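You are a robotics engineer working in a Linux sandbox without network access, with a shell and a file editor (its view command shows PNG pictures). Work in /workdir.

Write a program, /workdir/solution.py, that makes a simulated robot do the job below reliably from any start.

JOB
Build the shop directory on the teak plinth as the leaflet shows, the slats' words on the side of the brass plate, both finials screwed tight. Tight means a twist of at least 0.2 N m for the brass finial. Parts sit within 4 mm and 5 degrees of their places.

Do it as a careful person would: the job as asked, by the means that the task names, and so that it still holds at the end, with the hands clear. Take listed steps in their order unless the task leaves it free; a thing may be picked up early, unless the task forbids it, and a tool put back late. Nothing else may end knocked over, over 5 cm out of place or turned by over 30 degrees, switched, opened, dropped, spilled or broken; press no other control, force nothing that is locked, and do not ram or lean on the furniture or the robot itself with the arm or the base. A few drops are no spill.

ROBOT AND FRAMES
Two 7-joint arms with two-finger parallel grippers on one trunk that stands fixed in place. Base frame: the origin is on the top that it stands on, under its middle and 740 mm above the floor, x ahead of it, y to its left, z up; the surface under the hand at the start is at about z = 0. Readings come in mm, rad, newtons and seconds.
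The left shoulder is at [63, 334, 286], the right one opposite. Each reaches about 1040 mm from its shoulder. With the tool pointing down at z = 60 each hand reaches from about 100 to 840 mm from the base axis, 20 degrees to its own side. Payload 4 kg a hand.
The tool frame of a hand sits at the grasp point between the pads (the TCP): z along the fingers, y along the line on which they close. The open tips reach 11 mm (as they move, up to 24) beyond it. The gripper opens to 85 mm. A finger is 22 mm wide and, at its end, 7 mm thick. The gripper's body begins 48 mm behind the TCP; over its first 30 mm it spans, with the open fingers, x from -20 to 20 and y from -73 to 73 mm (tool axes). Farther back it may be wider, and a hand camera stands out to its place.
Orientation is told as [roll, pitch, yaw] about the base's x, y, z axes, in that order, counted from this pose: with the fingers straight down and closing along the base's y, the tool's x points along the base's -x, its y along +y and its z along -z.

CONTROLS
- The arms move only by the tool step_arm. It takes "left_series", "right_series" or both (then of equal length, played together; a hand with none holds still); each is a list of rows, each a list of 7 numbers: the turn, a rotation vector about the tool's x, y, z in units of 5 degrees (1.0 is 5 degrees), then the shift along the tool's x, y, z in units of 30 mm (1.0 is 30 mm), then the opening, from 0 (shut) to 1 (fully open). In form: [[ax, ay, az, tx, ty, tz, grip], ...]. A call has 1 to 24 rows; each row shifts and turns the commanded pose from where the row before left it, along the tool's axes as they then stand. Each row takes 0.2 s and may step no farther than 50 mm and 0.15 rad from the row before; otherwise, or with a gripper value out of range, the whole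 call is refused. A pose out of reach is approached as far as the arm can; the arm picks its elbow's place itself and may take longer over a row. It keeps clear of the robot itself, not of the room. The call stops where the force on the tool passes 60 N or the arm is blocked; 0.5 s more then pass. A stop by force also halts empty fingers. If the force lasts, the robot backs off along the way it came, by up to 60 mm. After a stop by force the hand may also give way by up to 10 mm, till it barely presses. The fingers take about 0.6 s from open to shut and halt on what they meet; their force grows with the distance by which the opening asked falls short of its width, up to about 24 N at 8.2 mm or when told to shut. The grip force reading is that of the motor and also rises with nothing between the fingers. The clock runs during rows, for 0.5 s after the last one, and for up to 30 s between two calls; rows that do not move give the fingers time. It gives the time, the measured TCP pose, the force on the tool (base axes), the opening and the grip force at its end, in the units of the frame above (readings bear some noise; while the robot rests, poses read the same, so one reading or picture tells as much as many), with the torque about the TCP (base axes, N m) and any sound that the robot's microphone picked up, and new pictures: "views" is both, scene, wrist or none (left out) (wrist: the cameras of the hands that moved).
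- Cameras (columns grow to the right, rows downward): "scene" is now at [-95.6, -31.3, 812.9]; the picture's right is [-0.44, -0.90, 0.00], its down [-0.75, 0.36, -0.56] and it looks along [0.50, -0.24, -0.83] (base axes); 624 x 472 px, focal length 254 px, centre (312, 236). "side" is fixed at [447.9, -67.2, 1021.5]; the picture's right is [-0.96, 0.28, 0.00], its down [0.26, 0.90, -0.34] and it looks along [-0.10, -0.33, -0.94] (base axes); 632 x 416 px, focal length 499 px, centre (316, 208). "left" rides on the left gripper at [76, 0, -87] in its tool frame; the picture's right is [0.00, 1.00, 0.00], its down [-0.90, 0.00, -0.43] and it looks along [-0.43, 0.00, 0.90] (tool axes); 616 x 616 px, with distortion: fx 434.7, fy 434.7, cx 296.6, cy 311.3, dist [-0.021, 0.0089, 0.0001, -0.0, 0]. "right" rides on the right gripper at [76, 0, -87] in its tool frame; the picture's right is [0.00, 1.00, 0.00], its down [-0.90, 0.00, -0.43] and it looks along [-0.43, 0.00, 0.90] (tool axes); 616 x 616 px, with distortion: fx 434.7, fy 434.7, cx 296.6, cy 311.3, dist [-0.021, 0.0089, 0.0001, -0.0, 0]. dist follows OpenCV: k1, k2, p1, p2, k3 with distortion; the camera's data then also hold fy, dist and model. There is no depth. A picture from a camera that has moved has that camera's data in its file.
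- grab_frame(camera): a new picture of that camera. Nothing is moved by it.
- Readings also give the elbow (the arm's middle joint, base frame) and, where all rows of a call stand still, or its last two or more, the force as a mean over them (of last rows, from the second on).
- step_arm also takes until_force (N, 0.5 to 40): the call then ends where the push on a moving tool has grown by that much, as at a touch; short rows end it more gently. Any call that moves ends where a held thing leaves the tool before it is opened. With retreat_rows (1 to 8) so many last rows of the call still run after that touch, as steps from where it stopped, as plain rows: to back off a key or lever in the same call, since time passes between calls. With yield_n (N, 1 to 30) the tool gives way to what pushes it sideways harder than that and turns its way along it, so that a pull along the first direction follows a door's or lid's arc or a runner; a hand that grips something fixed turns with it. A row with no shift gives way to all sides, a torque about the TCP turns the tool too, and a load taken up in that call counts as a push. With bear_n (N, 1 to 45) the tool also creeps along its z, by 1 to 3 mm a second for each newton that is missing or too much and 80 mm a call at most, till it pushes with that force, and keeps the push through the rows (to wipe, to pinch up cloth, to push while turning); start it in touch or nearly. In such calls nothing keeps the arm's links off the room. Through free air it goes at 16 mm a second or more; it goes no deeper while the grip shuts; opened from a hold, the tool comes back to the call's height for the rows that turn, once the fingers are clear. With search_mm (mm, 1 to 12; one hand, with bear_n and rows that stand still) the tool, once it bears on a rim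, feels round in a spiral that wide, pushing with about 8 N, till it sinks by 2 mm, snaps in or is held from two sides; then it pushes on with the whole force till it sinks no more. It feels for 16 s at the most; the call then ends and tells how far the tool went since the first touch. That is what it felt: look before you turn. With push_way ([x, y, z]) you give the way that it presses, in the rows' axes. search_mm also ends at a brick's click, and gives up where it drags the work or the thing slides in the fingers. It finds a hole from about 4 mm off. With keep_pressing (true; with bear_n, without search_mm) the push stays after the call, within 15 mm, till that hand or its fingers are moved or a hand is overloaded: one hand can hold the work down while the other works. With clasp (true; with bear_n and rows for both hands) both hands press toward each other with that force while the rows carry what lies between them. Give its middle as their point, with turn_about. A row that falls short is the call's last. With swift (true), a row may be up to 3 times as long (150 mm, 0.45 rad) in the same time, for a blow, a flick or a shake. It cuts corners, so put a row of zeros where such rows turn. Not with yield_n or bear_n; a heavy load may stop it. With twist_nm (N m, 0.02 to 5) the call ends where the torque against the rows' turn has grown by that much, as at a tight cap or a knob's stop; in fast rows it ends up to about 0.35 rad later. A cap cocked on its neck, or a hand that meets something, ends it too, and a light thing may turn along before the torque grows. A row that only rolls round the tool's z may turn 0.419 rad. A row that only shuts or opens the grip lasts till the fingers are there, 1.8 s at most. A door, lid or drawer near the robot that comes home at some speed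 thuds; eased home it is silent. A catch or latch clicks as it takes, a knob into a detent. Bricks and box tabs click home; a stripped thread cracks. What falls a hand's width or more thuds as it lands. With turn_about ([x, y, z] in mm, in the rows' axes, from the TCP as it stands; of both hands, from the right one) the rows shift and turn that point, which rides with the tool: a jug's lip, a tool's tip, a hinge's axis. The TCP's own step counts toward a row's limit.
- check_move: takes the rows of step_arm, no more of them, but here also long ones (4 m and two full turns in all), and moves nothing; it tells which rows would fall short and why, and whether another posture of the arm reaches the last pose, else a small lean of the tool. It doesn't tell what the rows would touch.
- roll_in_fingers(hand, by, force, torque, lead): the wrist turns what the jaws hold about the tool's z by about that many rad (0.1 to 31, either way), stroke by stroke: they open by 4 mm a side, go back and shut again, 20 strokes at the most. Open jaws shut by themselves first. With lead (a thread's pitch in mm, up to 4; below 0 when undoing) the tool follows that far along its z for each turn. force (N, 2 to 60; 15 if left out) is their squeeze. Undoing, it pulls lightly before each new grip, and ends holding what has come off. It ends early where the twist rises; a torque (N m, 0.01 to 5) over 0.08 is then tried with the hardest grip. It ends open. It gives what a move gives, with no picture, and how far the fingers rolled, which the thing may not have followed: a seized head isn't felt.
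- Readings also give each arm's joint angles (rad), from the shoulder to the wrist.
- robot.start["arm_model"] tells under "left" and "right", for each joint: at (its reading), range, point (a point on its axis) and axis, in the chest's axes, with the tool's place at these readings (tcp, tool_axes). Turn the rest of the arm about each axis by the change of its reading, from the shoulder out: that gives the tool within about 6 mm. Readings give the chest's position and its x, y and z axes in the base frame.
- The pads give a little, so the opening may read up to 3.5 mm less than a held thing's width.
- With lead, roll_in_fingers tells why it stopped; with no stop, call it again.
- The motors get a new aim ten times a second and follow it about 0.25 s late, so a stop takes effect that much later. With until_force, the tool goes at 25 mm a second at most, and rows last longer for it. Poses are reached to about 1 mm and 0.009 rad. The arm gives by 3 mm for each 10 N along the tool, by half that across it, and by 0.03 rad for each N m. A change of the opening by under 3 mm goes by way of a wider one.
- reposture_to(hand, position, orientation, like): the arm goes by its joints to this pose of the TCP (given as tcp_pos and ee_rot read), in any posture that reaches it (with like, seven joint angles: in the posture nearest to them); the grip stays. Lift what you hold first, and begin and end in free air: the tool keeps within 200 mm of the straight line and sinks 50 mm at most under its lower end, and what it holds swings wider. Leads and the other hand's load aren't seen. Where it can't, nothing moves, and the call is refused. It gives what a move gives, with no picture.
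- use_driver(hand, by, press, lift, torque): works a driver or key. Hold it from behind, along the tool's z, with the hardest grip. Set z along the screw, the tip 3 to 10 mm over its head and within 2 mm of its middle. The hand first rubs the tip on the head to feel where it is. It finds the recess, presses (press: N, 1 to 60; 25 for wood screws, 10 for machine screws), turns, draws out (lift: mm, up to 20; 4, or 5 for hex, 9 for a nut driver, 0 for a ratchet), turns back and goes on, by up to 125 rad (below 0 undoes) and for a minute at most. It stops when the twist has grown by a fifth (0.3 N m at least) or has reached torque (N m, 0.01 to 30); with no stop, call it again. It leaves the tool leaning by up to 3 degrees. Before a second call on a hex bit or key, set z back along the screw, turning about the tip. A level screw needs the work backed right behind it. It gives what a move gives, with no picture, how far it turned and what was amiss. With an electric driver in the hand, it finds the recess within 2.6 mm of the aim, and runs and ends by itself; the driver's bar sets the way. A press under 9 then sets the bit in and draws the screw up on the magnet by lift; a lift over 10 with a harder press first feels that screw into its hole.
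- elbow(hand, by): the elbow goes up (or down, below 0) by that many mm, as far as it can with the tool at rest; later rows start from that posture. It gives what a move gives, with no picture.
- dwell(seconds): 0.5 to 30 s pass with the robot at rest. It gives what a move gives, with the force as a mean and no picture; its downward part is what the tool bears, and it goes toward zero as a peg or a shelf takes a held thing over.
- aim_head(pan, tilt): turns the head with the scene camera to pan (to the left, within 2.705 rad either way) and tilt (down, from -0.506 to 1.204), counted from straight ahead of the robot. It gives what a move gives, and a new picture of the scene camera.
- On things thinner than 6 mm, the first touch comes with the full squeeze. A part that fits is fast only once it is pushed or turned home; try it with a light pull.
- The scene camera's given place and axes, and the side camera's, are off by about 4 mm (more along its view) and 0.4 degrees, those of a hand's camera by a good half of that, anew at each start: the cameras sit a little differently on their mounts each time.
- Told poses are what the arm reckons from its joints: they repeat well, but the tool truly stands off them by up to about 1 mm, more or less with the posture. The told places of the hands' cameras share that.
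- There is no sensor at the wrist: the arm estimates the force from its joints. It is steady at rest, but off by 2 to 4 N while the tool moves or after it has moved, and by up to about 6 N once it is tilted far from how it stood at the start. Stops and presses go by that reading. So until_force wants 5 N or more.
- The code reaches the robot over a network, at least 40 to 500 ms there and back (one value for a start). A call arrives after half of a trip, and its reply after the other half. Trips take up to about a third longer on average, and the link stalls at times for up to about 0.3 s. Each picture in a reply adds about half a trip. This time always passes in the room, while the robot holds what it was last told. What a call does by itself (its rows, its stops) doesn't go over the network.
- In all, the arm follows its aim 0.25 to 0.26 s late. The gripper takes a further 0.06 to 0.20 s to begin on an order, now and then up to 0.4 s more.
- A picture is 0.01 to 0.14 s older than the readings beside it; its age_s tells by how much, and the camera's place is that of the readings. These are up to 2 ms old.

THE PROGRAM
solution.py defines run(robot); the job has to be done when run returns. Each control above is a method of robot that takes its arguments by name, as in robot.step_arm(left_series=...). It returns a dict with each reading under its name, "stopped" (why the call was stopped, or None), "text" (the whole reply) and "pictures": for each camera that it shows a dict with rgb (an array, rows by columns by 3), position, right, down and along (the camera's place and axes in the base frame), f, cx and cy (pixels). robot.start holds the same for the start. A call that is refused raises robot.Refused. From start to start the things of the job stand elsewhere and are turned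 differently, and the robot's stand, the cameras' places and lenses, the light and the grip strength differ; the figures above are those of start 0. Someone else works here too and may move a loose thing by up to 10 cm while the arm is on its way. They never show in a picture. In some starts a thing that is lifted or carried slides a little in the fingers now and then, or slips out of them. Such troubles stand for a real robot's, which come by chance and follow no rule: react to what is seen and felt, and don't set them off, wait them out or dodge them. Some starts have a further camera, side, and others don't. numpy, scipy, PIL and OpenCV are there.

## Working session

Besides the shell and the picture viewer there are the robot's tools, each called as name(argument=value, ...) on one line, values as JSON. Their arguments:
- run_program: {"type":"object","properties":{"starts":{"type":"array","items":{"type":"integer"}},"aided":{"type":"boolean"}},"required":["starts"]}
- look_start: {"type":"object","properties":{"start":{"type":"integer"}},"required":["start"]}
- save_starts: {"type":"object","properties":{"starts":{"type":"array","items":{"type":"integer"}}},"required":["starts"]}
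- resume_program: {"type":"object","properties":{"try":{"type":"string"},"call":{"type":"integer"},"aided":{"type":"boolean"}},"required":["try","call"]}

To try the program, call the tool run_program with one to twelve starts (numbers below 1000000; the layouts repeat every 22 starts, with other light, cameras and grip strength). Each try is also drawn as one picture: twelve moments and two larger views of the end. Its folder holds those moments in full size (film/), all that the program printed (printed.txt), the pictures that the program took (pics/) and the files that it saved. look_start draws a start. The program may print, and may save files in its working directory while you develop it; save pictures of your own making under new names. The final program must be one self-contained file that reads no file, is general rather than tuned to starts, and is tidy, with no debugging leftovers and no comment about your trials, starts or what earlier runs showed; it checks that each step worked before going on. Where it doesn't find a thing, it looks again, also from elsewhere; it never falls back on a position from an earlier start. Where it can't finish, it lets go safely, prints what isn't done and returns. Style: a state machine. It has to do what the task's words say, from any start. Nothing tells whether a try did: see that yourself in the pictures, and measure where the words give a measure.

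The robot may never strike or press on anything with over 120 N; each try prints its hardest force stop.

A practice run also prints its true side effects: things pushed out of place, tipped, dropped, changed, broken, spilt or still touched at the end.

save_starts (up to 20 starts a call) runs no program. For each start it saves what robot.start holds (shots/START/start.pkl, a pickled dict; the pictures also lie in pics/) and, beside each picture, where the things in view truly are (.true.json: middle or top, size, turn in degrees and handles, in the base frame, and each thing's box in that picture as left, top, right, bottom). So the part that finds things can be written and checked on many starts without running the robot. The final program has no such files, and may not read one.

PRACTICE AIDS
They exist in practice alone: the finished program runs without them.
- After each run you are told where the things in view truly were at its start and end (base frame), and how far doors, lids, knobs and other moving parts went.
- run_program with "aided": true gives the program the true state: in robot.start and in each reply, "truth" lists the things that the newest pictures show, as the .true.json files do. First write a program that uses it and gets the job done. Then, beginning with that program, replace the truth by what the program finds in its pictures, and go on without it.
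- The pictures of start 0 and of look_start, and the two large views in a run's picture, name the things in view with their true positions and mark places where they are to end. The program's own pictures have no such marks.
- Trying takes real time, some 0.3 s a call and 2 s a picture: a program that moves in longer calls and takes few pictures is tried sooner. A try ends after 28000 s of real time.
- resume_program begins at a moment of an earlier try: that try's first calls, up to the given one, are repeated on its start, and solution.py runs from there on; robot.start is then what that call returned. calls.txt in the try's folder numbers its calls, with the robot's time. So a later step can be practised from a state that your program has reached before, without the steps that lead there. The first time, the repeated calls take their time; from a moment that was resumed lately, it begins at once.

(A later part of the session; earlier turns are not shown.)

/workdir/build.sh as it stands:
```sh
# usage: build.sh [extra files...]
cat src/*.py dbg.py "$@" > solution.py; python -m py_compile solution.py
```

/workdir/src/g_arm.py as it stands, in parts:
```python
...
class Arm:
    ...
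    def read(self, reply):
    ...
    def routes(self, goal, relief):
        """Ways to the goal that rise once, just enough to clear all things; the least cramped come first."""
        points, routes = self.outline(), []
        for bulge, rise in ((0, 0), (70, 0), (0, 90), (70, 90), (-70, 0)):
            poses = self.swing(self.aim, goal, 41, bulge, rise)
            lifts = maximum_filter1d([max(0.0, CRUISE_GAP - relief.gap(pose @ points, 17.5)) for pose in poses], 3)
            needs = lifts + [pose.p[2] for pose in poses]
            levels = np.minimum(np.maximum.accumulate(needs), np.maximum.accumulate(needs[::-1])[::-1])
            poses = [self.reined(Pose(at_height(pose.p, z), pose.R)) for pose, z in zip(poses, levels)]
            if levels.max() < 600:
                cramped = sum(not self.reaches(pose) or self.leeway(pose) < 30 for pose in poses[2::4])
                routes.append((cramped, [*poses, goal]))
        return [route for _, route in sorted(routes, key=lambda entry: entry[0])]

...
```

```bash
cd /workdir && cat src/h_work.py
```

```text
# ---------------------------------------------------------------- looking and handling

PARKS = {"left": (-50, 150, 470), "right": (-45, 430, 380)}
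SURVEY_BEARINGS = {"left": (-65,), "right": (60, 22, -16, -55, -95)}
TABLE_MIDDLE, TABLE_RADIUS = vec(280, -330, 0), 680.0
APPROACH, LIFT, LEEWAY, RUN_UP = 60.0, 40.0, 40.0, 24.0
MOST_LEAN, MOST_TRIES = math.radians(55), 2
LOWEST_TOOL, WORK_OPENING = 112.0, 46.0


def viewpoint(point, side, slant, distance):
    """The tool's pose that shows a point from a side; with a negative slant the hand is on the point's side of it."""
    tool = tool_down((0, 0, 0), side + math.pi * (slant < 0), CAMERA_TILT - slant - 0.1)
    eye = point + distance * (math.sin(abs(slant)) * direction(side) + math.cos(slant) * UP)
    return tool.shifted(eye - tool @ CAMERA_MOUNT.p)


def approach_opening(part, grasp, pose, narrow=False):
    """How far the fingers are open on their way to a part; a level one is known well enough for a narrow opening."""
    return part.width(grasp) + (26 if pose.tilt > 0.05 else 9 if narrow else 18)


def finger_room(part, grasp, pose, relief, narrow=False):
    return relief.hand_gap(pose @ grasp, approach_opening(part, grasp, pose, narrow)) > 0.3


def loose_grasps(part, relief):
    """All grasps across the part as it lies that leave the hand room, each with a cost and the part's pose."""
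    long = np.eye(3)[part.size.argmax()]
    offsets = (0, -20, 20, -42, 42, -56, 56, -66, 66, -72, 72) if part.size.max() > 100 else (0,)
    for pose, axis, sign in itertools.product(part.guises(part.pose), np.flatnonzero(part.size < 50), (1, -1)):
        across, down = sign * np.eye(3)[axis], -pose.R[2]
        if abs(across @ down) > 0.75:
            continue
        for lean, offset, depth in itertools.product((0, -0.35, 0.35, -0.66, 0.66, -0.91, 0.91), offsets, (10, 4, 0)):
            along = turn(across * lean) @ unit(down - across * (across @ down))
            grasp = Pose(long * offset, np.column_stack([np.cross(across, along), across, along]))
            grasp = grasp.backed(tip_reach(part.width(grasp)) - depth)
            rise = max(0.0, 0.8 - relief.hand_gap(pose @ grasp, part.width(grasp))) / (along @ down)
            grasp = grasp.backed(rise)
            x, _, z = (grasp.inverse() @ part.bulk).T
            bitten = tip_reach(part.width(grasp)) - z[np.abs(x) < 18].min(initial=100)
            fouls = (z < -44) & (np.abs(x) < 26) | (z < -76) & (x > -57) & (x < 104)
            if (rise < 9 and bitten > 3.5 and not fouls.any() and (pose @ grasp).lean < MOST_LEAN
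                    and finger_room(part, grasp, pose, relief, narrow=True)
                    and relief.hand_gap((pose @ grasp).backed(APPROACH), FULL_OPENING) > 0):
                cramped = not finger_room(part, grasp, pose, relief)
                yield abs(offset) + 60 * abs(lean) + 3 * (10 - depth + rise) + 150 * cramped, pose, grasp


class Workplace:
    """The two arms at the table, and what they know of it."""

    def __init__(self, robot):
        self.robot = robot
        self.left, self.right = self.arms = Arm(robot, "left"), Arm(robot, "right")
        self.plinth = Plinth()
        self.rack, self.holder = Thing("slat rack", RACK_SIZE, "pine"), Thing("post holder", HOLDER_SIZE, "pine")
        self.posts = [Post("first post", -1), Post("second post", 1)]
        self.slats = [Slat(colour) for colour in SLAT_ORDER]
        self.rail = Rail()
        self.finials = [Finial("first finial", -1), Finial("second finial", 1)]
        self.parts = [*self.posts, *self.slats, self.rail, *self.finials]
        self.room = Room([self.plinth, self.rack, self.holder, *self.parts])
        for arm in self.arms:
            arm.mind(self.other(arm), self.parking(self.other(arm)))

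    def other(self, arm):
        return self.left if arm is self.right else self.right

    # Travelling

    def station(self, arm, degrees, radius, z, lean=0.0):
        bearing = math.radians(degrees)
        return tool_down(at_height(arm.shoulder + radius * direction(bearing), z), bearing, lean)

    def parking(self, arm):
        return self.station(arm, *PARKS[arm.side])

    def straighten(self, arm):
        arm.straighten(not arm.load and self.room.relief().gap(arm.pose @ hand_points(round(arm.opening)), 12.5) > 15)

    def parked(self, arm):
        return norm(arm.pose.p - self.parking(arm).p) < 20

    def go(self, arm, goal):
        """Takes a hand to a pose, over all that stands in the way. Returns whether there was such a way.

        The left arm, whose elbow is near the wall, travels by its joints, and so does an arm that passes the other.
        """
        self.straighten(arm)
        relief, other = self.room.relief(without=[arm.load]), self.other(arm)
        plain = arm.plain(arm.aim) and arm.plain(goal) and abs(arm.joints[[2, 4]]).max() < 1.3
        arm.mind(other, other.aim)
        try:
            if (arm is self.left or not plain or not self.parked(other)) and arm.hop(goal, relief):
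                return True
            for rank in range(3):
                routes = arm.routes(goal, relief)
                if rank < len(routes) and arm.cruise(routes[rank]):
                    self.straighten(arm)
                    return True
            return False
        finally:
            arm.mind(other, self.parking(other))

    def draw_back(self, arm):
        inward = unit(at_height(arm.shoulder - arm.aim.p, 0))
        any(self.go(arm, arm.aim.shifted(80 * turn(UP * yaw) @ inward + UP * rise))
            for rise in (80, 0) for yaw in (0, 1, -1, math.pi))

    def start_afresh(self, arm):
        """Takes a hand to its parking place, if it can by the joints."""
        if not arm.hop(self.parking(arm), self.room.relief(without=[arm.load])):
            self.go(arm, self.parking(arm))

    def travel(self, arm, goal):
        """Takes a hand to a pose, if need be by a detour."""
        for remedy in (self.draw_back, self.start_afresh):
            if self.go(arm, goal):
                return
            remedy(arm)
        if not self.go(arm, goal):
            raise Trouble(f"the {arm.side} arm finds no way to {np.round(goal.p)}")

    def park(self, arm):
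        if not self.parked(arm):
            self.travel(arm, self.parking(arm))

    def make_way_for(self, arm):
        self.park(self.other(arm))

    def nearer_arms(self, point):
        tool = tool_down(at_height(point, max(point[2], 40)), heading(point - self.right.shoulder))
        return [self.right, self.left] if self.right.reaches(tool, 1) or point[1] < -290 else [self.left, self.right]

    # Looking

    def survey(self):
        """Views of the whole table from high up."""
        views = []
        for arm in self.arms:
            pictures = []
            if arm.mount is not None:
                self.make_way_for(arm)
            arm.set_opening(FULL_OPENING)
            for degrees in SURVEY_BEARINGS[arm.side]:
                if self.go(arm, self.station(arm, degrees, 340, 450, 0.6)):
                    pictures.append(arm.picture())
            if arm.mount is None:
                arm.calibrate(pictures)
            views += [arm.look(picture) for picture in pictures]
            self.park(arm)
        for view in views:
            self.room.absorb(view)
        self.room.outline_table()
        return views

    def look_at(self, thing, point, side, slant, distance, suits):
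        """A view of a point from as nearly the given side, slant and distance as can be had, or None.

        suits tells whether a line from the point to the camera will do.
        """
        relief, sights, hand = self.room.relief(), self.room.relief(without=[thing]), hand_points(85)
        arms, refusals = self.nearer_arms(point), 0
        options = itertools.product((0, 1), np.arange(-9, 9) * 0.35, (slant, slant - 0.2, -min(slant, 0.5)),
                                    (1, 1.25, 1.6))
        for index, aside, tip, scale in sorted(options, key=lambda o: (
                3 * o[0] + abs(o[1]) + 0.5 * (o[2] != slant) + 0.3 * (o[2] < 0) + 1.5 * o[3])):
            arm, tool = arms[index], viewpoint(point, side + aside, tip, scale * distance)
            eye = tool @ CAMERA_MOUNT.p
            if (suits(eye - point) and arm.reaches(tool, 0.5) and arm.leeway(tool) > LEEWAY and refusals < 12
                    and relief.gap(tool @ hand, 17.5) > 20 and sights.in_sight(point, eye)):
                self.make_way_for(arm)
                arm.set_opening(FULL_OPENING)
                if self.go(arm, tool):
                    view = arm.look()
                    self.room.absorb(view)
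                    for part in self.parts:
                        if part.fitted and thing is self.plinth:
                            view.hide(part.pose @ corners(part.size + 4))
                    return view
                refusals += 1
        return None

    def close_views(self, thing, pose, aside):
        """Up to two views of a thing, from well apart as seen along its length, turned aside from the usual ones."""
        point, views = thing.focus(pose), []
        along = at_height(pose.R[:, thing.size.argmax()], 0) * (thing.size.max() > 100)
        across = np.eye(3) - np.outer(along, along)

        def suits(sight):
            return all(angle_between(across @ sight, across @ (view.camera.p - point)) > 0.45 for view in views)

        for side, slant, distance in thing.viewing(pose, heading(point - self.nearer_arms(point)[0].shoulder)):
            views += filter(None, [self.look_at(thing, point, side + aside, slant, distance, suits)])
        return views

    def best_fit(self, views, thing, guess):
        """The merit and the pose of the best fit at a guess or, failing that, around it."""
        fits = [thing.refine(views, guess)]
        if fits[0][0] < thing.sure or norm(fits[0][1].p - guess.p) > 12:
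            fits += [thing.refine(views, seed) for seed in candidates(views, thing, guess.p, 170, self.room)[:9]]
        return max((fit for fit in fits if not self.room.taken(thing, fit[1])), key=lambda fit: fit[0],
                   default=(0.0, guess))

    def sight(self, thing, guess):
        """Looks closely for a thing near a guess. Returns the views that showed it, or None."""
        for aside in (0, 0.5, -0.5):
            views = self.close_views(thing, guess, aside)
            merit, pose = self.best_fit(views, thing, guess) if views else (0.0, guess)
            as_viewed = norm(thing.focus(pose) - thing.focus(guess)) < 50 and abs(pose.top[2]) == abs(guess.top[2])
            if merit > thing.sure and as_viewed:
                thing.adopt(pose)
                self.room.explain(thing)
                return views
            if merit < 0.6 * thing.sure:
                break
            guess = pose
        return None

    def locate(self, thing, *guesses):
        """Finds a thing where it is expected, or else anywhere on the table. Returns the views that showed it."""
        def surveyed():
            yield from candidates(self.survey(), thing, TABLE_MIDDLE, TABLE_RADIUS, self.room)[:4]

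        for guess in itertools.chain(filter(None, [*guesses, thing.pose]), surveyed()):
            views = self.sight(thing, guess)
            if views:
                return views
        raise Trouble(f"the {thing.name} is nowhere to be seen")

    def store_of(self, part):
        return {Post: self.holder, Slat: self.rack}.get(type(part))

    def take_stock(self, but=None):
        """Surveys the table and notes roughly where each thing is that no hand has moved yet."""
        views = self.survey()
        things = [self.rack, self.holder,
                  *(part for part in self.parts if not (part.fitted or part.handled or part is but))]
        for thing in things:
            thing.pose = None
        for thing in things if self.plinth.pose else [self.plinth, *things]:
            store = self.store_of(thing)
            area = (store.pose.p, store.size.max() / 2) if store and store.pose else (TABLE_MIDDLE, TABLE_RADIUS)
            for pose in (candidates(views, thing, *area, self.room, thing.rests[:1])
                         or candidates(views, thing, TABLE_MIDDLE, TABLE_RADIUS, self.room))[:1]:
                thing.adopt(pose, self.plinth.pose)
                self.room.explain(thing)
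        self.centre_holder()
        self.room.outline_leaflet()

    def centre_holder(self):
        """The posts in their holder show better where it is than its own faint colour does."""
        ends = [post.pose.p for post in self.posts if post.pose and post.pose.top[2] and not post.handled]
        if len(ends) == 2 and abs(norm(ends[0] - ends[1]) - HOLDER_PITCH) < 8:
            self.holder.adopt(self.holder.resting(np.mean(ends, 0), heading(ends[0] - ends[1]), UPRIGHT))
            self.room.explain(self.holder)

    # Planning

    def fitting_end(self, grasp, home):
        """The tool's pose at which the part is let go: a slat drops the last of the way down its grooves."""
        end = self.plinth.pose @ home @ grasp
        return Pose(at_height(end.p, max(end.p[2], LOWEST_TOOL)), end.R)

    def fitting_grasps(self, part, pose, relief, spare):
        """The grasps with which the right hand could take the part from a pose to its home, the best first."""
        arm, plans = self.right, []
        for rank, grasp in enumerate(part.grasps if pose.R[2, 2] > 0.985 else []):
            tool = pose @ grasp
            if (part.tries(tool) < MOST_TRIES
                    and all(arm.reaches(way, spare) and arm.leeway(way) > spare * LEEWAY
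                            for way in (tool, tool.backed(APPROACH), tool.shifted(UP * LIFT)))
                    and finger_room(part, grasp, pose, relief)
                    and relief.hand_gap(tool.backed(APPROACH), FULL_OPENING) > 0):
                ends = [(home, self.fitting_end(grasp, home)) for home in part.homes()]
                rolls = [(abs(arm.roll(end) - part.best_roll), home) for home, end in ends if arm.reaches(end)]
                for roll, home in sorted(rolls, key=lambda entry: entry[0])[:1]:
                    cost = part.grasp_cost(rank) + part.tries(tool) + 0.2 * (roll + abs(arm.roll(tool)))
                    plans.append((cost, grasp, home))
        return [(grasp, home) for _, grasp, home in sorted(plans, key=lambda plan: plan[0])]

    def plan_fitting(self, part):
        """A grasp and a home pose for fitting the part straight from where it is, or None."""
        self.make_way_for(self.right)
        self.right.set_opening(WORK_OPENING)
        for grasp, home in self.fitting_grasps(part, part.pose, self.room.relief(without=[part]), 0)[:6]:
            tool, end = part.pose @ grasp, self.fitting_end(grasp, home)
            if self.right.allows_tour([tool.backed(APPROACH), tool, tool.shifted(UP * LIFT)],
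                                      [Pose(at_height(end.p, max(end.p[2] + 40, 260)), end.R), end]):
                return grasp, home
        return None

    def resting_places(self, arm, part, grasp, ups, relief, start):
        """Where an arm could set down a part that it has by a grasp, with one of the ups pointing up.

        The places with ample room to spare come first.
        """
        attitudes = [turn_onto(up, UP) for up in ups if Pose(R=turn_onto(up, UP) @ grasp.R).lean < MOST_LEAN]
        spots = sorted(self.room.open_spots(relief), key=lambda spot: (
            0.3 * norm(spot[0] - start) + 0.2 * norm(spot[0] - self.plinth.pose.p) - 2 * min(spot[1], 110)))
        for spare, (spot, _), attitude in itertools.product((1, 0.5), spots, attitudes):
            margin = 25 * spare
            lowest = (part.resting(spot, 0, attitude) @ grasp @ hand_points(round(part.width(grasp))))[:, 2].min()
            poses = [part.resting(spot, k * math.pi / 8, attitude, max(0.0, 1 - lowest)) for k in range(16)]
            poses = [pose for pose in poses if relief.gap(pose @ part.bulk, margin) > -1]
            for pose in sorted(poses, key=lambda pose: abs(arm.roll(pose @ grasp))):
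                tool = pose @ grasp
                if (all(arm.reaches(way, spare) and arm.leeway(way) > spare * LEEWAY
                        and relief.gap(way @ hand_points(opening), margin) > -1
                        for way, opening in ((tool, 50), (tool.backed(APPROACH), 85)))
                        and (pose.R[2, 2] < 0.99 or self.fitting_grasps(part, pose, relief, spare))):
                    yield pose
                    break

    def picks(self, part, relief):
        """The ways in which either arm could pick the part up, the easiest first."""
        options = [(cost + 12 * abs(arm.roll(pose @ grasp)) + 80 * rank + 40 * part.tries(pose @ grasp)
                    + 2 * max(0, 60 - arm.leeway(pose @ grasp)), arm, pose, grasp)
                   for cost, pose, grasp in loose_grasps(part, relief) if part.tries(pose @ grasp) < MOST_TRIES
                   for rank, arm in enumerate(self.nearer_arms(pose.p))
                   if arm.reaches(pose @ grasp) and arm.reaches((pose @ grasp).backed(APPROACH))]
        return [option[1:] for option in sorted(options, key=lambda option: option[0])]

    @staticmethod
    def setting_down(tool):
        return [tool.shifted(UP * LIFT), tool, tool.backed(APPROACH)]

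    def can_pick(self, arm, tool, *then):
        self.make_way_for(arm)
        return arm.allows_tour([tool.backed(APPROACH), tool, tool.shifted(UP * LIFT)], *then)

    # Handling

    def pick(self, arm, part, grasp):
        """Takes a last look from above the part, takes hold of it and lifts it. Until then it counts as a miss."""
        part.misses.append(part.pose @ grasp)
        self.make_way_for(arm)
        arm.set_opening(FULL_OPENING)
        self.travel(arm, (part.pose @ grasp).backed(APPROACH))
        view = arm.look()
        pose = part.polish([view], part.pose) if part.pose.tilt < 0.05 else part.pose
        in_view = cover(view, part, pose)[0][0].sum() > 200
        if norm(pose.p - part.pose.p) > 6 or in_view and likeness([view], part, pose) < 0.12:
            raise Trouble(f"the {part.name} is no longer where it was")
        narrow = not finger_room(part, grasp, part.pose, self.room.relief(without=[part]))
        part.pose = pose
        arm.set_opening(approach_opening(part, grasp, pose, narrow))
        arm.move((pose @ grasp).backed(30))
        if arm.push(pose @ grasp, force=14, stride=5) > 3:
            raise Trouble(f"the fingers met something on their way to the {part.name}")
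        arm.close_on(part, grasp)
        part.handled, part.misses = True, []
        self.room.vacate(part)
        arm.move(arm.aim.shifted(UP * LIFT), stride=10)

    def put_down(self, arm, pose):
        part, tool = arm.load, arm.carrying(pose)
        self.travel(arm, tool.shifted(UP * 20))
        arm.push(tool.shifted(-UP), force=12)
        arm.let_go()
        arm.move(arm.aim.backed(APPROACH), stride=12)
        part.pose = part.resting(pose.p, 0, Pose(R=pose.R).levelled().R)

    def set_aside(self, arm):
        """Puts down what an arm holds: upright if it can, else on another side, and at worst right where it is."""
        part, grasp = arm.load, arm.held.inverse()
        relief = self.room.relief(without=[part])
        for up in (UP, Pose(R=TOOL_DOWN @ arm.held.R).top, part.pose.top):
            for pose in itertools.islice(self.resting_places(arm, part, grasp, [up], relief, arm.pose.p), 8):
                if arm.allows_tour(self.setting_down(pose @ grasp)):
                    return self.put_down(arm, pose)
        arm.push(Pose(at_height(arm.aim.p, 20), arm.aim.R), force=8)
        arm.let_go()
        arm.move(arm.aim.backed(APPROACH), stride=12)

    def relay(self, part, ups):
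        """Moves a part with one hand so that one of the ups points up. Returns whether there was a way."""
        relief, start, refusals = self.room.relief(without=[part]), part.pose, 0
        for arm, pose, grasp in self.picks(part, relief):
            places = (place for place in self.resting_places(arm, part, grasp, ups, relief, start.p)
                      if norm(place.p - start.p) > 60 or place.R[2] @ start.R[2] < 0.99)
            for place in itertools.islice(places, 4):
                if refusals > 40 or not self.can_pick(arm, pose @ grasp):
                    refusals += 1
                    break
                if self.can_pick(arm, pose @ grasp, self.setting_down(place @ grasp)):
                    part.pose = pose
                    self.pick(arm, part, grasp)
                    self.put_down(arm, place)
                    return True
                refusals += 1
        return False

    def shoves(self, part):
        """The ways to push a long part along its length until an end can be grasped: finger pose and shift."""
        start, relief = part.pose, self.room.relief(without=[part])
        channel = self.room.relief(without=[part, self.rack])
        along = unit(at_height(start.R[:, part.size.argmax()], 0))
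        floor = RACK_FLOOR if self.rack.pose and self.rack.contains(start.p) else 0.0
        for distance, way in itertools.product((40, 80), (along, -along)):
            extent, shift = part.bulk @ start.R.T @ way, (distance + RUN_UP - 11) * way
            ahead = start.p + np.outer(extent.max() + np.linspace(10, distance + 10, 9), way)
            moved = copy.copy(part)
            moved.pose = start.shifted(distance * way)
            if not (self.room.could_rest(channel, ahead, 0).all() and channel.gap(ahead, 5) > 0
                    and self.picks(moved, relief)):
                continue
            for aside, side, lean in itertools.product((0, 2.5, -2.5), (0, math.pi), (0, 0.4)):
                tip = start.p + (extent.min() - RUN_UP) * way + aside * np.cross(UP, way)
                tool = tool_down(tip, heading(way) + side, -lean * math.cos(side)).backed(tip_reach(0))
                tool = tool.shifted(UP * (max(start.p[2] - 4, floor + 2.5) - (tool @ hand_points(0))[:, 2].min()))
                if (min(relief.hand_gap(tool.backed(back), 0) for back in (0, APPROACH)) > 0.3
                        and all(channel.hand_gap(tool.shifted(t * shift), 0) > 0.3 for t in np.linspace(0, 1, 12))):
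                    yield tool, shift

    def nudge(self, part):
        """Pushes a part that lies hemmed in to where it can be grasped. Returns whether there was a way."""
        options = [(arm, tool, shift) for tool, shift in self.shoves(part) for arm in self.arms
                   if arm.reaches(tool) and arm.reaches(tool.shifted(shift))]
        options.sort(key=lambda option: norm(option[2]) - min(LEEWAY, option[0].leeway(option[1])))
        for arm, tool, shift in options[:12]:
            self.make_way_for(arm)
            end = tool.shifted(shift)
            if arm.allows_tour([tool.backed(APPROACH), tool, end, end.backed(APPROACH)]):
                arm.set_opening(0)
                self.travel(arm, tool.backed(APPROACH))
                arm.move(tool, stride=5, until_force=12)
                short = arm.push(end, force=8)
                part.pose = part.pose.shifted((norm(shift) - short - RUN_UP + 11) * unit(shift))
                loose = arm.aim.shifted(-5 * unit(shift))
                arm.move(loose, loose.backed(APPROACH), stride=10)
                return True
        return False

    def clear_around(self, part):
        """Moves away another loose part that hems this one in. Returns whether there was one, and a way."""
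        for other in self.parts:
            if (other is not part and other.pose and not other.fitted and norm(other.pose.p - part.pose.p) < 200
                    and self.picks(part, self.room.relief(without=[part, other]))):
                self.locate(other)
                if self.relay(other, [other.pose.top]):
                    return True
        return False

    def meetings(self, giver, taker, gives, takes, slat, relief):
        """Poses in the air at which both arms could hold a slat, their hands forming a V. The least cramped first."""
        attitude = turn_onto(-unit(gives.R[:, 2] + takes.R[:, 2]), UP)
        options = []
        for place, yaw in itertools.product(box(range(160, 460, 40), range(-260, 60, 40), (230, 290, 350)), range(24)):
            pose = Pose(place, turn(UP * yaw * math.pi / 12) @ attitude)
            hands = (giver, pose @ gives), (taker, pose @ takes)
            apart = unit(giver.wrist(pose @ gives) - taker.wrist(pose @ takes)) @ unit(giver.shoulder - taker.shoulder)
            if (apart > 0.5 and relief.gap(pose @ slat.bulk, 25) > 30
                    and cdist(pose @ slat.bulk, TRUNK).min() > LINK_RADIUS + LEEWAY
                    and all(arm.reaches(way, 1) and arm.plain(way) and relief.gap(way @ hand_points(50), 25) > 20
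                            and arm.leeway(way) > LEEWAY / 2
                            for arm, tool in hands for way in (tool, tool.backed(APPROACH)))):
                rolls = max(abs(arm.roll(tool)) for arm, tool in hands)
                radius = min(norm((arm.wrist(tool.backed(APPROACH)) - arm.shoulder)[:2]) for arm, tool in hands)
                options.append((rolls - 2 * apart + place[2] / 200 + norm(place - slat.pose.p) / 400
                                + max(0.0, 190 - radius) / 50, pose))
        return [pose for _, pose in sorted(options, key=lambda option: option[0])]

    def hand_over(self, slat):
        """Stands up a slat that lies on a face, by passing it from hand to hand. Returns whether there was a way."""
        relief = self.room.relief(without=[slat])
        picks = [(arm, grasp) for arm, _, grasp in self.picks(slat, relief)
                 if abs(grasp.R[2, 1]) > 0.9 and abs(grasp.R[1, 2]) > 0.9 and 30 < grasp.p[0] * grasp.R[0, 0] < 50]
        for arm in self.arms:
            self.park(arm)
        for giver, gives in picks[:12]:
            taker = self.other(giver)
            takes = tool_down((-46 * np.sign(gives.p[0]), 0, 23), math.pi * (gives.p[0] > 0))
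            if not self.can_pick(giver, slat.pose @ gives):
                continue
            for meeting in self.meetings(giver, taker, gives, takes, slat, relief)[:30:3]:
                if (self.can_pick(giver, slat.pose @ gives, [meeting @ gives, (meeting @ gives).backed(APPROACH)])
                        and taker.allows_tour([(meeting @ takes).backed(APPROACH), meeting @ takes])):
                    self.pick(giver, slat, gives)
                    self.travel(giver, meeting @ gives)
                    taker.set_opening(WORK_OPENING)
                    self.travel(taker, (meeting @ takes).backed(APPROACH))
                    taker.move(meeting @ takes, stride=8, until_force=14)
                    taker.close_on(slat, takes)
                    giver.let_go()
                    giver.move(giver.aim.backed(APPROACH), stride=12)
                    taker.follow([], 1)
                    self.park(giver)
                    self.set_aside(taker)
                    return True
        return False
```

```bash
cd /workdir && cat src/i_job.py src/f_room.py
```

```text
# ---------------------------------------------------------------- the job

MOST_TROUBLES, MOST_ROUNDS, MOST_STROKES = 8, 16, 25
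FINIAL_TORQUE, LEAST_TORQUE, THREAD_LEAD, MOST_SLIDE = 0.3, 0.25, 1.0, 18.0


class State(enum.Enum):
    TAKE_STOCK, FIND_PLINTH, CHOOSE, LOCATE, PLAN, REGRASP, FIT, SCREW, RECOVER, LEAVE, DONE = range(11)


class Job(Workplace):
    """The state machine: each state's method does one step and returns the next state."""

    def __init__(self, robot):
        super().__init__(robot)
        self.part = self.plan = None
        self.stock_taken = False
        self.troubles = self.rounds = 0

    def run(self):
        state = State.TAKE_STOCK
        while state is not State.DONE:
            try:
                state = getattr(self, "on_" + state.name.lower())()
            except (Trouble, self.robot.Refused) as trouble:
                print(f"Trouble: {trouble}.")
                self.troubles += 1
                state = State.RECOVER if self.troubles <= MOST_TROUBLES else State.LEAVE

    def on_take_stock(self):
        self.take_stock(but=self.part)
        self.stock_taken = True
        return State.FIND_PLINTH

    def on_find_plinth(self):
        views = self.locate(self.plinth)
        if not any(part.fitted for part in self.parts):
            front, back = (self.plate_share(views, side) for side in (-1, 1))
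            if abs(front - back) < 0.15:
                raise Trouble("the brass plate does not show")
            if back > front:
                self.plinth.pose = self.plinth.pose @ Pose(R=HALF_TURN)
        self.move_fitted_parts()
        return State.CHOOSE

    def on_choose(self):
        part = next((part for part in self.parts if not part.fitted), None)
        if part is not self.part:
            self.part, self.troubles, self.rounds = part, 0, 0
            if isinstance(part, Slat) and part.pose:
                part.adopt(part.pose, self.plinth.pose)
            if part is self.posts[0] and all(post.pose for post in self.posts):
                part.pose, self.posts[1].pose = sorted((post.pose for post in self.posts),
                                                       key=lambda pose: norm(pose.p - self.right.shoulder))
        return State.LOCATE if part else State.LEAVE

    def on_locate(self):
        self.rounds += 1
        if self.rounds > MOST_ROUNDS:
            return State.LEAVE
        part, home = self.part, self.plinth.pose @ self.part.home
        by_home = part.pose and 15 < norm(part.pose.p - home.p) and norm((part.pose.p - home.p)[:2]) < 40
        expected = part.pose
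        views = self.locate(part, home if by_home else None)
        if expected and self.store_of(part) and not part.handled and norm(part.pose.p - expected.p) > 25:
            return State.TAKE_STOCK
        if part.sits(self.plinth.pose.inverse() @ part.pose):
            part.fitted, part.pose = True, Pose(home.p, part.pose.R)
            print(f"The {part.name} is in place.")
            return State.CHOOSE
        if isinstance(part, Slat):
            part.read &= bool(expected and norm(part.pose.p - expected.p) < 15 and part.pose.angle_to(expected) < 0.3)
            part.read_words(views)
        return State.SCREW if isinstance(part, Finial) and norm(part.pose.p - home.p) < 13 else State.PLAN

    def on_plan(self):
        part = self.part
        self.plan = self.plan_fitting(part)
        if self.plan and isinstance(part, Slat) and not part.read:
            return State.PLAN if self.read_words(part) else State.REGRASP
        return State.FIT if self.plan else State.REGRASP

    def on_regrasp(self):
        part = self.part
        if not (self.relay(part, [UP]) or isinstance(part, Slat) and self.hand_over(part)
                or self.relay(part, part.halfway_ups) or self.relay(part, [part.pose.top])
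                or not isinstance(part, Finial) and self.nudge(part) or self.clear_around(part)):
            raise Trouble(f"no hand can get at the {part.name}")
        return State.LOCATE

    def on_fit(self):
        part, (grasp, home) = self.part, self.plan
        self.pick(self.right, part, grasp)
        fit = {Post: self.fit_post, Slat: self.fit_slat, Rail: self.fit_rail, Finial: self.fit_finial}[type(part)]
        return fit(part, home)

    def on_screw(self):
        """Each stroke starts with the wrist wound back, so that the elbow need not swing.

        After repeated troubles it asks for a little less torque, which a weak grip can still give.
        """
        arm, finial = self.right, self.part
        place = at_height(finial.pose.p, (self.plinth.pose @ finial.home).p[2] + 16.5)
        tool, stopped = tool_down(place, heading(place - arm.shoulder) + finial.best_roll), None
        if not arm.load:
            self.make_way_for(arm)
            arm.set_opening(WORK_OPENING)
            self.travel(arm, tool.backed(APPROACH))
            arm.move(tool, stride=8, until_force=14)
        arm.load, torque = None, FINIAL_TORQUE if self.troubles < 3 else LEAST_TORQUE
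        for _ in range(MOST_STROKES):
            stopped = arm.roll_screw(max(0.5, arm.roll(arm.pose) + finial.best_roll), torque, THREAD_LEAD)
            if stopped:
                break
            if arm.opening > WORK_OPENING:
                arm.set_opening(WORK_OPENING)
            arm.roll_to(tool)
            arm.straighten(clear=False)
        arm.set_opening(WORK_OPENING)
        arm.move(arm.aim.backed(APPROACH))
        finial.pose, finial.tight = self.plinth.pose @ finial.home, "torque asked for" in (stopped or "")
        if not finial.tight:
            raise Trouble(f"the {finial.name} did not screw on ({stopped})")
        return State.LOCATE

    def on_recover(self):
        """After every second trouble with a part the whole table is looked over again."""
        for arm in self.empty_first():
            self.free_hand(arm)
        return State.FIND_PLINTH if self.stock_taken and self.troubles % 2 else State.TAKE_STOCK

    def on_leave(self):
        for step, arm in itertools.product((self.free_hand, self.park), self.empty_first()):
            try:
                step(arm)
            except (Trouble, self.robot.Refused) as trouble:
                print(f"Trouble while leaving: {trouble}.")
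        missing = [part.name for part in self.parts if not part.fitted]
        print(f"Not done: {', '.join(missing)}." if missing else "The directory is built.")
        return State.DONE

    # Steps shared by the states

    def plate_share(self, views, side):
        """How much a long side of the plinth looks like the one with the plate; looked at anew if no view shows it."""
        plinth, normal = self.plinth, side * self.plinth.pose.R[:, 1]

        def suits(sight):
            return sight @ normal > PLINTH_SIZE[1] / 2 + 35

        views = [view for view in views if suits(view.camera.p - plinth.pose.p)] or list(
            filter(None, [self.look_at(plinth, plinth.pose.p, heading(normal), 0.6, 300, suits)]))
        return plinth.plate_share(views, side) if views else 0.0

    def move_fitted_parts(self):
        for part in self.parts:
            if part.fitted:
                part.pose = self.plinth.pose @ part.home

    def empty_first(self):
        return sorted(self.arms, key=lambda arm: arm.load is not None)

    def free_hand(self, arm):
        """Draws a hand back from whatever it was doing, and puts down what it holds."""
        if arm.load:
            self.make_way_for(arm)
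            arm.move(arm.aim.shifted(UP * 10), stride=10)
            self.set_aside(arm)
        else:
            arm.set_opening(max(arm.opening + 6, 20))
            if self.room.relief().gap(arm.pose @ hand_points(85), 17.5) < 20:
                arm.move(arm.aim.backed(40), stride=12)

    def read_words(self, slat):
        """Looks at a slat's faces until one shows its words. Returns whether one did."""
        for _ in range(2):
            front = -slat.pose.R[:, 1]
            view = self.look_at(slat, slat.pose.p, heading(front), 0.9, 220, lambda sight: slat.legible(sight, front))
            if view:
                slat.pose = slat.polish([view], slat.pose)
                slat.read_words([view])
            if slat.read or not view:
                break
        return slat.read

    def measure_load(self, views):
        """Corrects how the right hand is believed to hold its load, and leaves the load out of the views."""
        arm = self.right
        held, share = arm.load.in_hand([view.from_tool() for view in views], arm.held)
        if share < 0.4:
            raise Trouble(f"the {arm.load.name} does not sit in the fingers as it should")
        arm.held = held
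        for view in views:
            view.hide(view.tool @ held @ corners(arm.load.size + 2))
        return share

    def measure_socket(self, views, post):
        """The plinth's pose, shifted so that a post's socket is where the right hand's camera shows it."""
        pose, share = fit_edges(views, PLINTH_EDGES, self.plinth.pose, (2, 2, 0, 0, 0, 0.01))
        if share < 0.3:
            raise Trouble("the plinth is no longer where it was")
        self.plinth.pose = pose
        return fit_edges(views, SOCKET_EDGES[self.posts.index(post)], pose, (0.5, 0.5, 0, 0, 0, 0), (3, 2, 2))[0]

    def measure_frame(self, view, part, edges):
        """The plinth's pose, shifted so that a fitted part is where the right hand's camera shows it."""
        expected = self.plinth.pose @ part.home
        seen, share = fit_edges([view], edges, expected, (2, 2, 0.3, 0, 0, 0.003), (8, 5, 3, 2, 2))
        if share < 0.45:
            raise Trouble(f"the {part.name} is no longer where it was")
        return self.plinth.pose.shifted(seen.p - expected.p)

    def peck(self, touch, underside, misses, depth):
        """Tries the load around the pose where it would just touch, until it sinks in. Returns whether it did."""
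        arm = self.right
        for miss in misses:
            arm.steer(touch.shifted(miss + UP * 4), arm.held @ (-UP * underside))
            arm.push(arm.aim.shifted(-UP * (depth + 9)), force=8, stride=1.5)
            if arm.pose.p[2] < touch.p[2] - depth:
                return True
            arm.rise_to(touch.p[2] + 4)
        return False

    def let_go_at_home(self, part, home, clear):
        self.right.let_go()
        part.pose = self.plinth.pose @ home
        self.right.rise_to(clear, stride=15)
        return State.LOCATE

    def check_lift(self, post):
        """Notes how far a post has slid in the fingers as it was lifted, and sets it back if that is far."""
        arm = self.right
        before, arm.held = arm.held, post.slid(arm.look().from_tool(), arm.held)
        slide = norm(arm.held.p - before.p)
        if slide > MOST_SLIDE and arm.push(arm.aim.shifted(UP * (slide - LIFT - 3)), force=8, stride=2) < 7:
            arm.let_go()
            arm.move(arm.aim.backed(APPROACH), stride=12)
            raise Trouble(f"the {post.name} slid in the fingers")

    def fit_post(self, post, home):
        arm = self.right
        self.check_lift(post)
        self.travel(arm, arm.carrying(self.plinth.pose @ home).shifted(UP * (SOCKET_DEPTH + 50)))
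        arm.held = post.slid(arm.look().from_tool(), arm.held)
        for rings in (1, 2, 2):
            hover = arm.carrying(self.plinth.pose @ home).shifted(UP * (SOCKET_DEPTH + 30))
            to_camera, views = unit(at_height(hover.R[:, 0], 0)), []
            for shift in (-10, -3, 4):
                arm.move(hover.shifted(shift * to_camera), stride=8)
                views.append(arm.look())
            self.measure_load(views)
            seat = arm.carrying(self.measure_socket(views, post) @ home).shifted(0.3 * to_camera)
            if (self.peck(seat.shifted(UP * SOCKET_DEPTH), POST_SIZE[2] / 2, hexagons(1.3, rings), 4)
                    and arm.push(Pose(at_height(arm.aim.p, seat.p[2] - 5), arm.aim.R), force=12) < 11):
                return self.let_go_at_home(post, home, seat.p[2] + 78)
            arm.rise_to(hover.p[2])
        raise Trouble(f"the {post.name} does not go into its socket")

    def fit_slat(self, slat, home):
        """Puts the end away from the camera in first and eases that post aside, which makes room for the other."""
        arm = self.right
        side = np.sign(arm.held.inverse().p[0])
        mouth = Pose((0, 0, FRAME_TOP + SLAT_SIZE[2] / 2))
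        self.travel(arm, arm.carrying(self.plinth.pose @ mouth.shifted(UP * 32)))
        view = arm.look()
        self.measure_load([view])
        if arm.carrying(self.plinth.pose @ home).lean > 0.2:
            raise Trouble(f"the {slat.name} has swung in the fingers")
        frame = self.measure_frame(view, self.posts[int(side > 0)], POST_TOP_EDGES)

        def tool(x, z, pitch=0.0):
            first_end = vec(-side * SLAT_SIZE[0] / 2, 0, FRAME_TOP)
            pose = mouth.turned([0, -side * pitch, 0], first_end).shifted(vec(side * x, 0, z))
            return arm.carrying(frame @ pose)

        arm.move(tool(2.5, 26, 0.07), tool(2.5, 4, 0.07), stride=8)
        arm.move(tool(2.5, -5, 0.07), tool(-1.8, -5, 0.07), tool(-1.8, -5), tool(0, -8), stride=2)
        seat = arm.carrying(frame @ home)
        if arm.push(tool(0, -20), force=10) > 3 or arm.push(
                Pose(at_height(seat.p, max(seat.p[2] - 1, LOWEST_TOOL)), seat.R), force=12, stride=5) > 9:
            arm.rise_to(270)
            raise Trouble(f"the {slat.name} does not go into the grooves")
        return self.let_go_at_home(slat, home, 270)

    def fit_rail(self, rail, home):
        arm = self.right
        for miss in ((0, 0, 0), (0, 0, 0), (0, 0, 0.01), (0, 0, -0.01), (1.2, 0, 0), (-1.2, 0, 0)):
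            above = arm.carrying(self.plinth.pose @ home).shifted(UP * (STUD_LENGTH + 20))
            near = self.posts[int((self.plinth.pose.inverse() @ above).R[0, 0] > 0)]
            self.travel(arm, above.shifted(40 * above.R[:, 1]))
            view = arm.look()
            self.measure_load([view])
            frame = self.measure_frame(view, near, POST_TOP_EDGES)
            seat = arm.carrying(frame.turned(UP * miss[2], frame @ near.home.p).shifted(miss[0] * frame.R[:, 0]) @ home)
            tips = seat.shifted(UP * (STUD_LENGTH + 3))
            arm.move(tips.shifted(UP * 10), tips, stride=10)
            if arm.push(tips.shifted(-UP * 10), force=8, stride=2) < 2:
                if arm.push(seat.shifted(-UP * 3), force=10) < 6:
                    return self.let_go_at_home(rail, home, 290)
            arm.rise_to(above.p[2])
        raise Trouble("the top rail does not go over the studs")

    def fit_finial(self, finial, home):
        """Sets it on its stud, over which it sinks a little before the thread takes.

        A touch on the rail beside the stud tells how far it hangs out of the fingers.
        """
        arm, stud = self.right, Stud()
        expected = self.plinth.pose @ Pose(home.p + UP * (stud.size[2] - FINIAL_SIZE[2]) / 2)
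        inward = unit(at_height(self.plinth.pose.p - expected.p, 0))
        for _ in range(2):
            seat = arm.carrying(self.plinth.pose @ home)
            self.travel(arm, seat.shifted(UP * 35 - 25 * seat.R[:, 0]))
            seen = stud.find([arm.look()], expected)
            if seen is None:
                raise Trouble(f"the stud for the {finial.name} is no longer where it was")
            arm.move(seat.shifted(UP * 35 + 35 * inward), seat.shifted(UP * 15 + 35 * inward), stride=12)
            arm.push(seat.shifted(-UP * 8 + 35 * inward), force=8, stride=1.5)
            hang = arm.pose.p[2] - seat.p[2]
            arm.rise_to(arm.pose.p[2] + 18)
            if not -4 < hang < 12:
                raise Trouble(f"the {finial.name} does not sit in the fingers as it should")
            arm.held = arm.held.shifted(UP * hang)
            tip = arm.carrying(self.plinth.pose @ home).shifted(seen.p - expected.p + UP * stud.size[2])
            tip = tip.shifted(-0.9 * tip.R[:, 0])
            arm.move(tip.shifted(UP * 9))
            if self.peck(tip, FINIAL_SIZE[2] / 2, hexagons(1.8, 2), 2):
                return State.SCREW
            arm.rise_to(tip.p[2] + 25)
        raise Trouble(f"the {finial.name} does not go onto its stud")


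def run(robot):
    Job(robot).run()


# ---------------------------------------------------------------- the map of the table

MAP_CORNER, MAP_SIZE = vec(-450, -1150), vec(1500, 1700)
COARSE, FINE = 10.0, 2.5
UNSEEN, WALL, LEAFLET_SLOPE = 290.0, 2000.0, 2.75
FEET = [vec(0, 0, 0), vec(60, 330, 0), vec(60, -330, 0)]


def cells(points, cell):
    """The row and the column of the map's cell under each point."""
    index = np.clip(((points[..., :2] - MAP_CORNER) / cell).astype(int), 0, (MAP_SIZE / cell - 1).astype(int))
    return index[..., 1], index[..., 0]


def footprint(points, cell):
    """Which cells of the map lie under the convex hull of the points."""
    mask = np.zeros((MAP_SIZE / cell).astype(int)[::-1], np.uint8)
    return cv2.fillConvexPoly(mask, cv2.convexHull(np.stack(cells(points, cell)[::-1], 1).astype(np.int32)), 1) > 0


def grown(image, margin, cell):
    side = 2 * round(margin / cell) + 1
    return cv2.dilate(image.astype(np.float32), cv2.getStructuringElement(cv2.MORPH_ELLIPSE, (side, side)))


def largest_patch(mask, joined):
    """The part of a mask that lies in one patch of the joined mask and is the largest of these."""
    _, labels = cv2.connectedComponents(joined.astype(np.uint8))
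    return mask & (labels == np.bincount(labels[mask], minlength=1).argmax())


class Relief:
    """The height of what stands at each place."""

    def __init__(self, heights):
        self.layers = {0: heights}

    def at(self, points, margin=0):
        if margin not in self.layers:
            self.layers[margin] = grown(self.layers[0], margin, FINE)
        return self.layers[margin][cells(points, FINE)]

    def gap(self, points, margin):
        """How far the points stay above all that is within a margin of them."""
        return float((points[:, 2] - self.at(points, margin)).min())

    def hand_gap(self, tool, opening):
        """The same for a hand at work, whose fingers may come closer to things than the rest of it."""
        points = hand_points(round(opening))
        fingers, points = points[:, 2] > -30, tool @ points
        return min(self.gap(points[fingers], 2.5), self.gap(points[~fingers], 12.5) - 5)

    def in_sight(self, point, eye):
        return self.gap(point + np.linspace(0.15, 1, 40)[:, None] * (eye - point), 5) > 0


class Room:
    """The known things, and a bound on the height of all else, from wherever the bare table showed."""

    def __init__(self, things):
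        self.things = things
        xs, ys = (np.arange(COARSE / 2, size, COARSE) + corner for size, corner in zip(MAP_SIZE, MAP_CORNER))
        self.grid = np.stack(np.meshgrid(xs, ys, [0]), -1)[:, :, 0]
        self.bound = np.full(self.grid.shape[:2], UNSEEN, np.float32)
        self.leaflet = np.zeros_like(self.bound)
        self.feet = np.min([np.linalg.norm(self.grid - foot, axis=2) for foot in FEET], 0) < 75
        self.claims = {}
        self.table = self.air = np.ones_like(self.feet)

    def absorb(self, view):
        bare = (cv2.blur(view.maps["bare"] * view.free, (7, 7)) > 0.75).astype(np.float32)
        for z in np.arange(0, UNSEEN, 12):
            seen = view.sample(bare, view.project(self.grid + UP * z)) > 0.5
            self.bound[seen] = np.minimum(self.bound[seen], z)

    def outline_table(self):
        """Takes the table to end where its bare top does, and a wall to rise there, except behind the right arm."""
        bare = cv2.morphologyEx((self.bound == 0).astype(np.uint8), cv2.MORPH_OPEN, np.ones((3, 3), np.uint8))
        top = np.vstack([self.grid[largest_patch(bare > 0, grown(bare, 30, COARSE))], FEET])
        self.table = footprint(top, COARSE)
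        behind = [FEET[2] + 490 * direction(math.radians(degrees)) for degrees in range(-45, -256, -15)]
        self.air = footprint(np.vstack([top, FEET[1] + circle(80, 0), behind]), COARSE)

    def unexplained(self):
        """The bound on the height of what stands on the table besides the known things and the robot."""
        return self.bound * (self.table & ~np.any([grown(self.feet, 60, COARSE) > 0, *self.claims.values()], 0))

    def outline_leaflet(self):
        """The leaflet is the broadest unknown thing. It keeps its shape of a tent, though low views see under it."""
        heights = self.unexplained()
        core = grown(heights == 0, 50, COARSE) == 0
        under = (grown(largest_patch(core, core), 80, COARSE) > 0) & (heights > 0)
        if under.any():
            across = self.grid[under] @ np.linalg.eigh(np.cov(self.grid[under].T))[1][:, 1]
            tent = LEAFLET_SLOPE * np.minimum(across - across.min(), across.max() - across)
            self.leaflet[under] = np.maximum(self.leaflet[under], np.minimum(heights[under], tent))

    def explain(self, thing):
        """Lets the thing's own shape stand for whatever hid the table around it."""
        self.claims[thing.name] = grown(footprint(thing.pose @ thing.bulk, COARSE), 30, COARSE) > 0

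    def vacate(self, thing):
        """Notes that the thing has been taken from its place."""
        self.bound[self.claims.pop(thing.name, [])] = 0

    def relief(self, without=()):
        coarse = np.where(self.air, np.maximum(self.unexplained(), self.leaflet), WALL).astype(np.float32)
        heights = cv2.resize(coarse, None, fx=COARSE / FINE, fy=COARSE / FINE, interpolation=cv2.INTER_NEAREST)
        for thing in self.things:
            if thing.pose is not None and thing not in without:
                points = thing.pose @ thing.bulk
                under = footprint(points, FINE)
                heights[under] = np.maximum(heights[under], points[:, 2].max())
        return Relief(heights)

    def could_rest(self, relief, places, floor):
        """Where a thing could have its middle when its underside is at that height."""
        open_top = self.table & ~self.feet & (grown(self.bound == 0, 70, COARSE) > 0)
        open_top &= grown(self.leaflet, 20, COARSE) == 0
        return open_top[cells(places, COARSE)] & (relief.at(places, 5) >= floor - 3)

    def taken(self, thing, pose):
        """Whether the leaflet or another thing of the same colour is known to be there."""
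        return self.leaflet[cells(pose.p, COARSE)] > 15 or any(
            other is not thing and other.pose is not None and other.colour == thing.colour and other.contains(pose.p)
            for other in self.things)

    def open_spots(self, relief):
        """Places on the free table, each with its distance from the nearest thing or edge."""
        free = self.table & ~self.feet & (relief.at(self.grid, 5) == 0)
        space = cv2.distanceTransform(free.astype(np.uint8), cv2.DIST_L2, 5)[::3, ::3] * COARSE
        return list(zip(self.grid[::3, ::3][space >= 30], space[space >= 30]))
```

```bash
cd /workdir && python - <<'E'
s=open('src/g_arm.py').read()
a="for bulge, rise in ((0, 0), (70, 0), (0, 90), (70, 90), (-70, 0)):"
assert a in s
s=s.replace(a,"for bulge, rise in ((0, 0), (70, 0), (0, 90), (70, 90), (-70, 0), (-140, 0)):")
open('src/g_arm.py','w').write(s)
E
python t77.py 2>&1 | tail -30; sh build.sh ex_chan.py
```

```text
028_start220 0 lost cells 0 [(0, 278, 0), (0, 278, 0)] 21
028_start221 1 lost cells 0 [(0, 79, 0), (0, 79, 0)] 24
028_start222 2 lost cells 0 [(0, 355, 0), (0, 355, 0)] 20
028_start224 4 lost cells 0 [(0, 355, 0), (0, 355, 0)] 29
028_start225 5 lost cells 0 [(0, 266, 0), (0, 266, 0)] 23
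028_start226 6 lost cells 0 [(0, 127, 0), (0, 127, 0)] 22
028_start229 9 lost cells 0 [(0, 355, 0), (0, 355, 0)] 28
028_start231 11 lost cells 0 [(0, 355, 0), (0, 355, 0)] 21
028_start234 14 lost cells 469 [(0, 79, 0), (0, 79, 0)] 25
028_start235 15 lost cells 0 [(0, 355, 0), (0, 355, 0)] 21
028_start238 18 lost cells 0 [(0, 355, 0), (0, 355, 0)] 21
028_start239 19 lost cells 0 [(0, 79, 0), (0, 79, 0)] 28
029_start443 3 lost cells 0 [(0, 355, 0), (0, 355, 0)] 22
029_start444 4 lost cells 0 [(0, 355, 0), (0, 355, 0)] 20
029_start447 7 lost cells 0 [(0, 355, 0), (0, 355, 0)] 26
029_start448 8 lost cells 0 [(0, 355, 0), (0, 355, 0)] 21
029_start449 9 lost cells 0 [(0, 278, 0), (0, 278, 0)] 24
029_start450 10 lost cells 0 [(0, 355, 0), (0, 355, 0)] 21
029_start452 12 lost cells 0 [(0, 266, 0), (0, 266, 0)] 21
029_start453 13 lost cells 0 [(0, 355, 0), (0, 355, 0)] 21
029_start456 16 lost cells 0 [(0, 355, 0), (0, 355, 0)] 20
029_start457 17 lost cells 0 [(0, 355, 0), (0, 355, 0)] 22
029_start460 20 lost cells 0 [(0, 355, 0), (0, 355, 0)] 20
029_start461 21 lost cells 0 [(0, 355, 0), (0, 355, 0)] 20
036_start14 14 lost cells 469 [(0, 79, 0), (1, 79, 1)] 7
```

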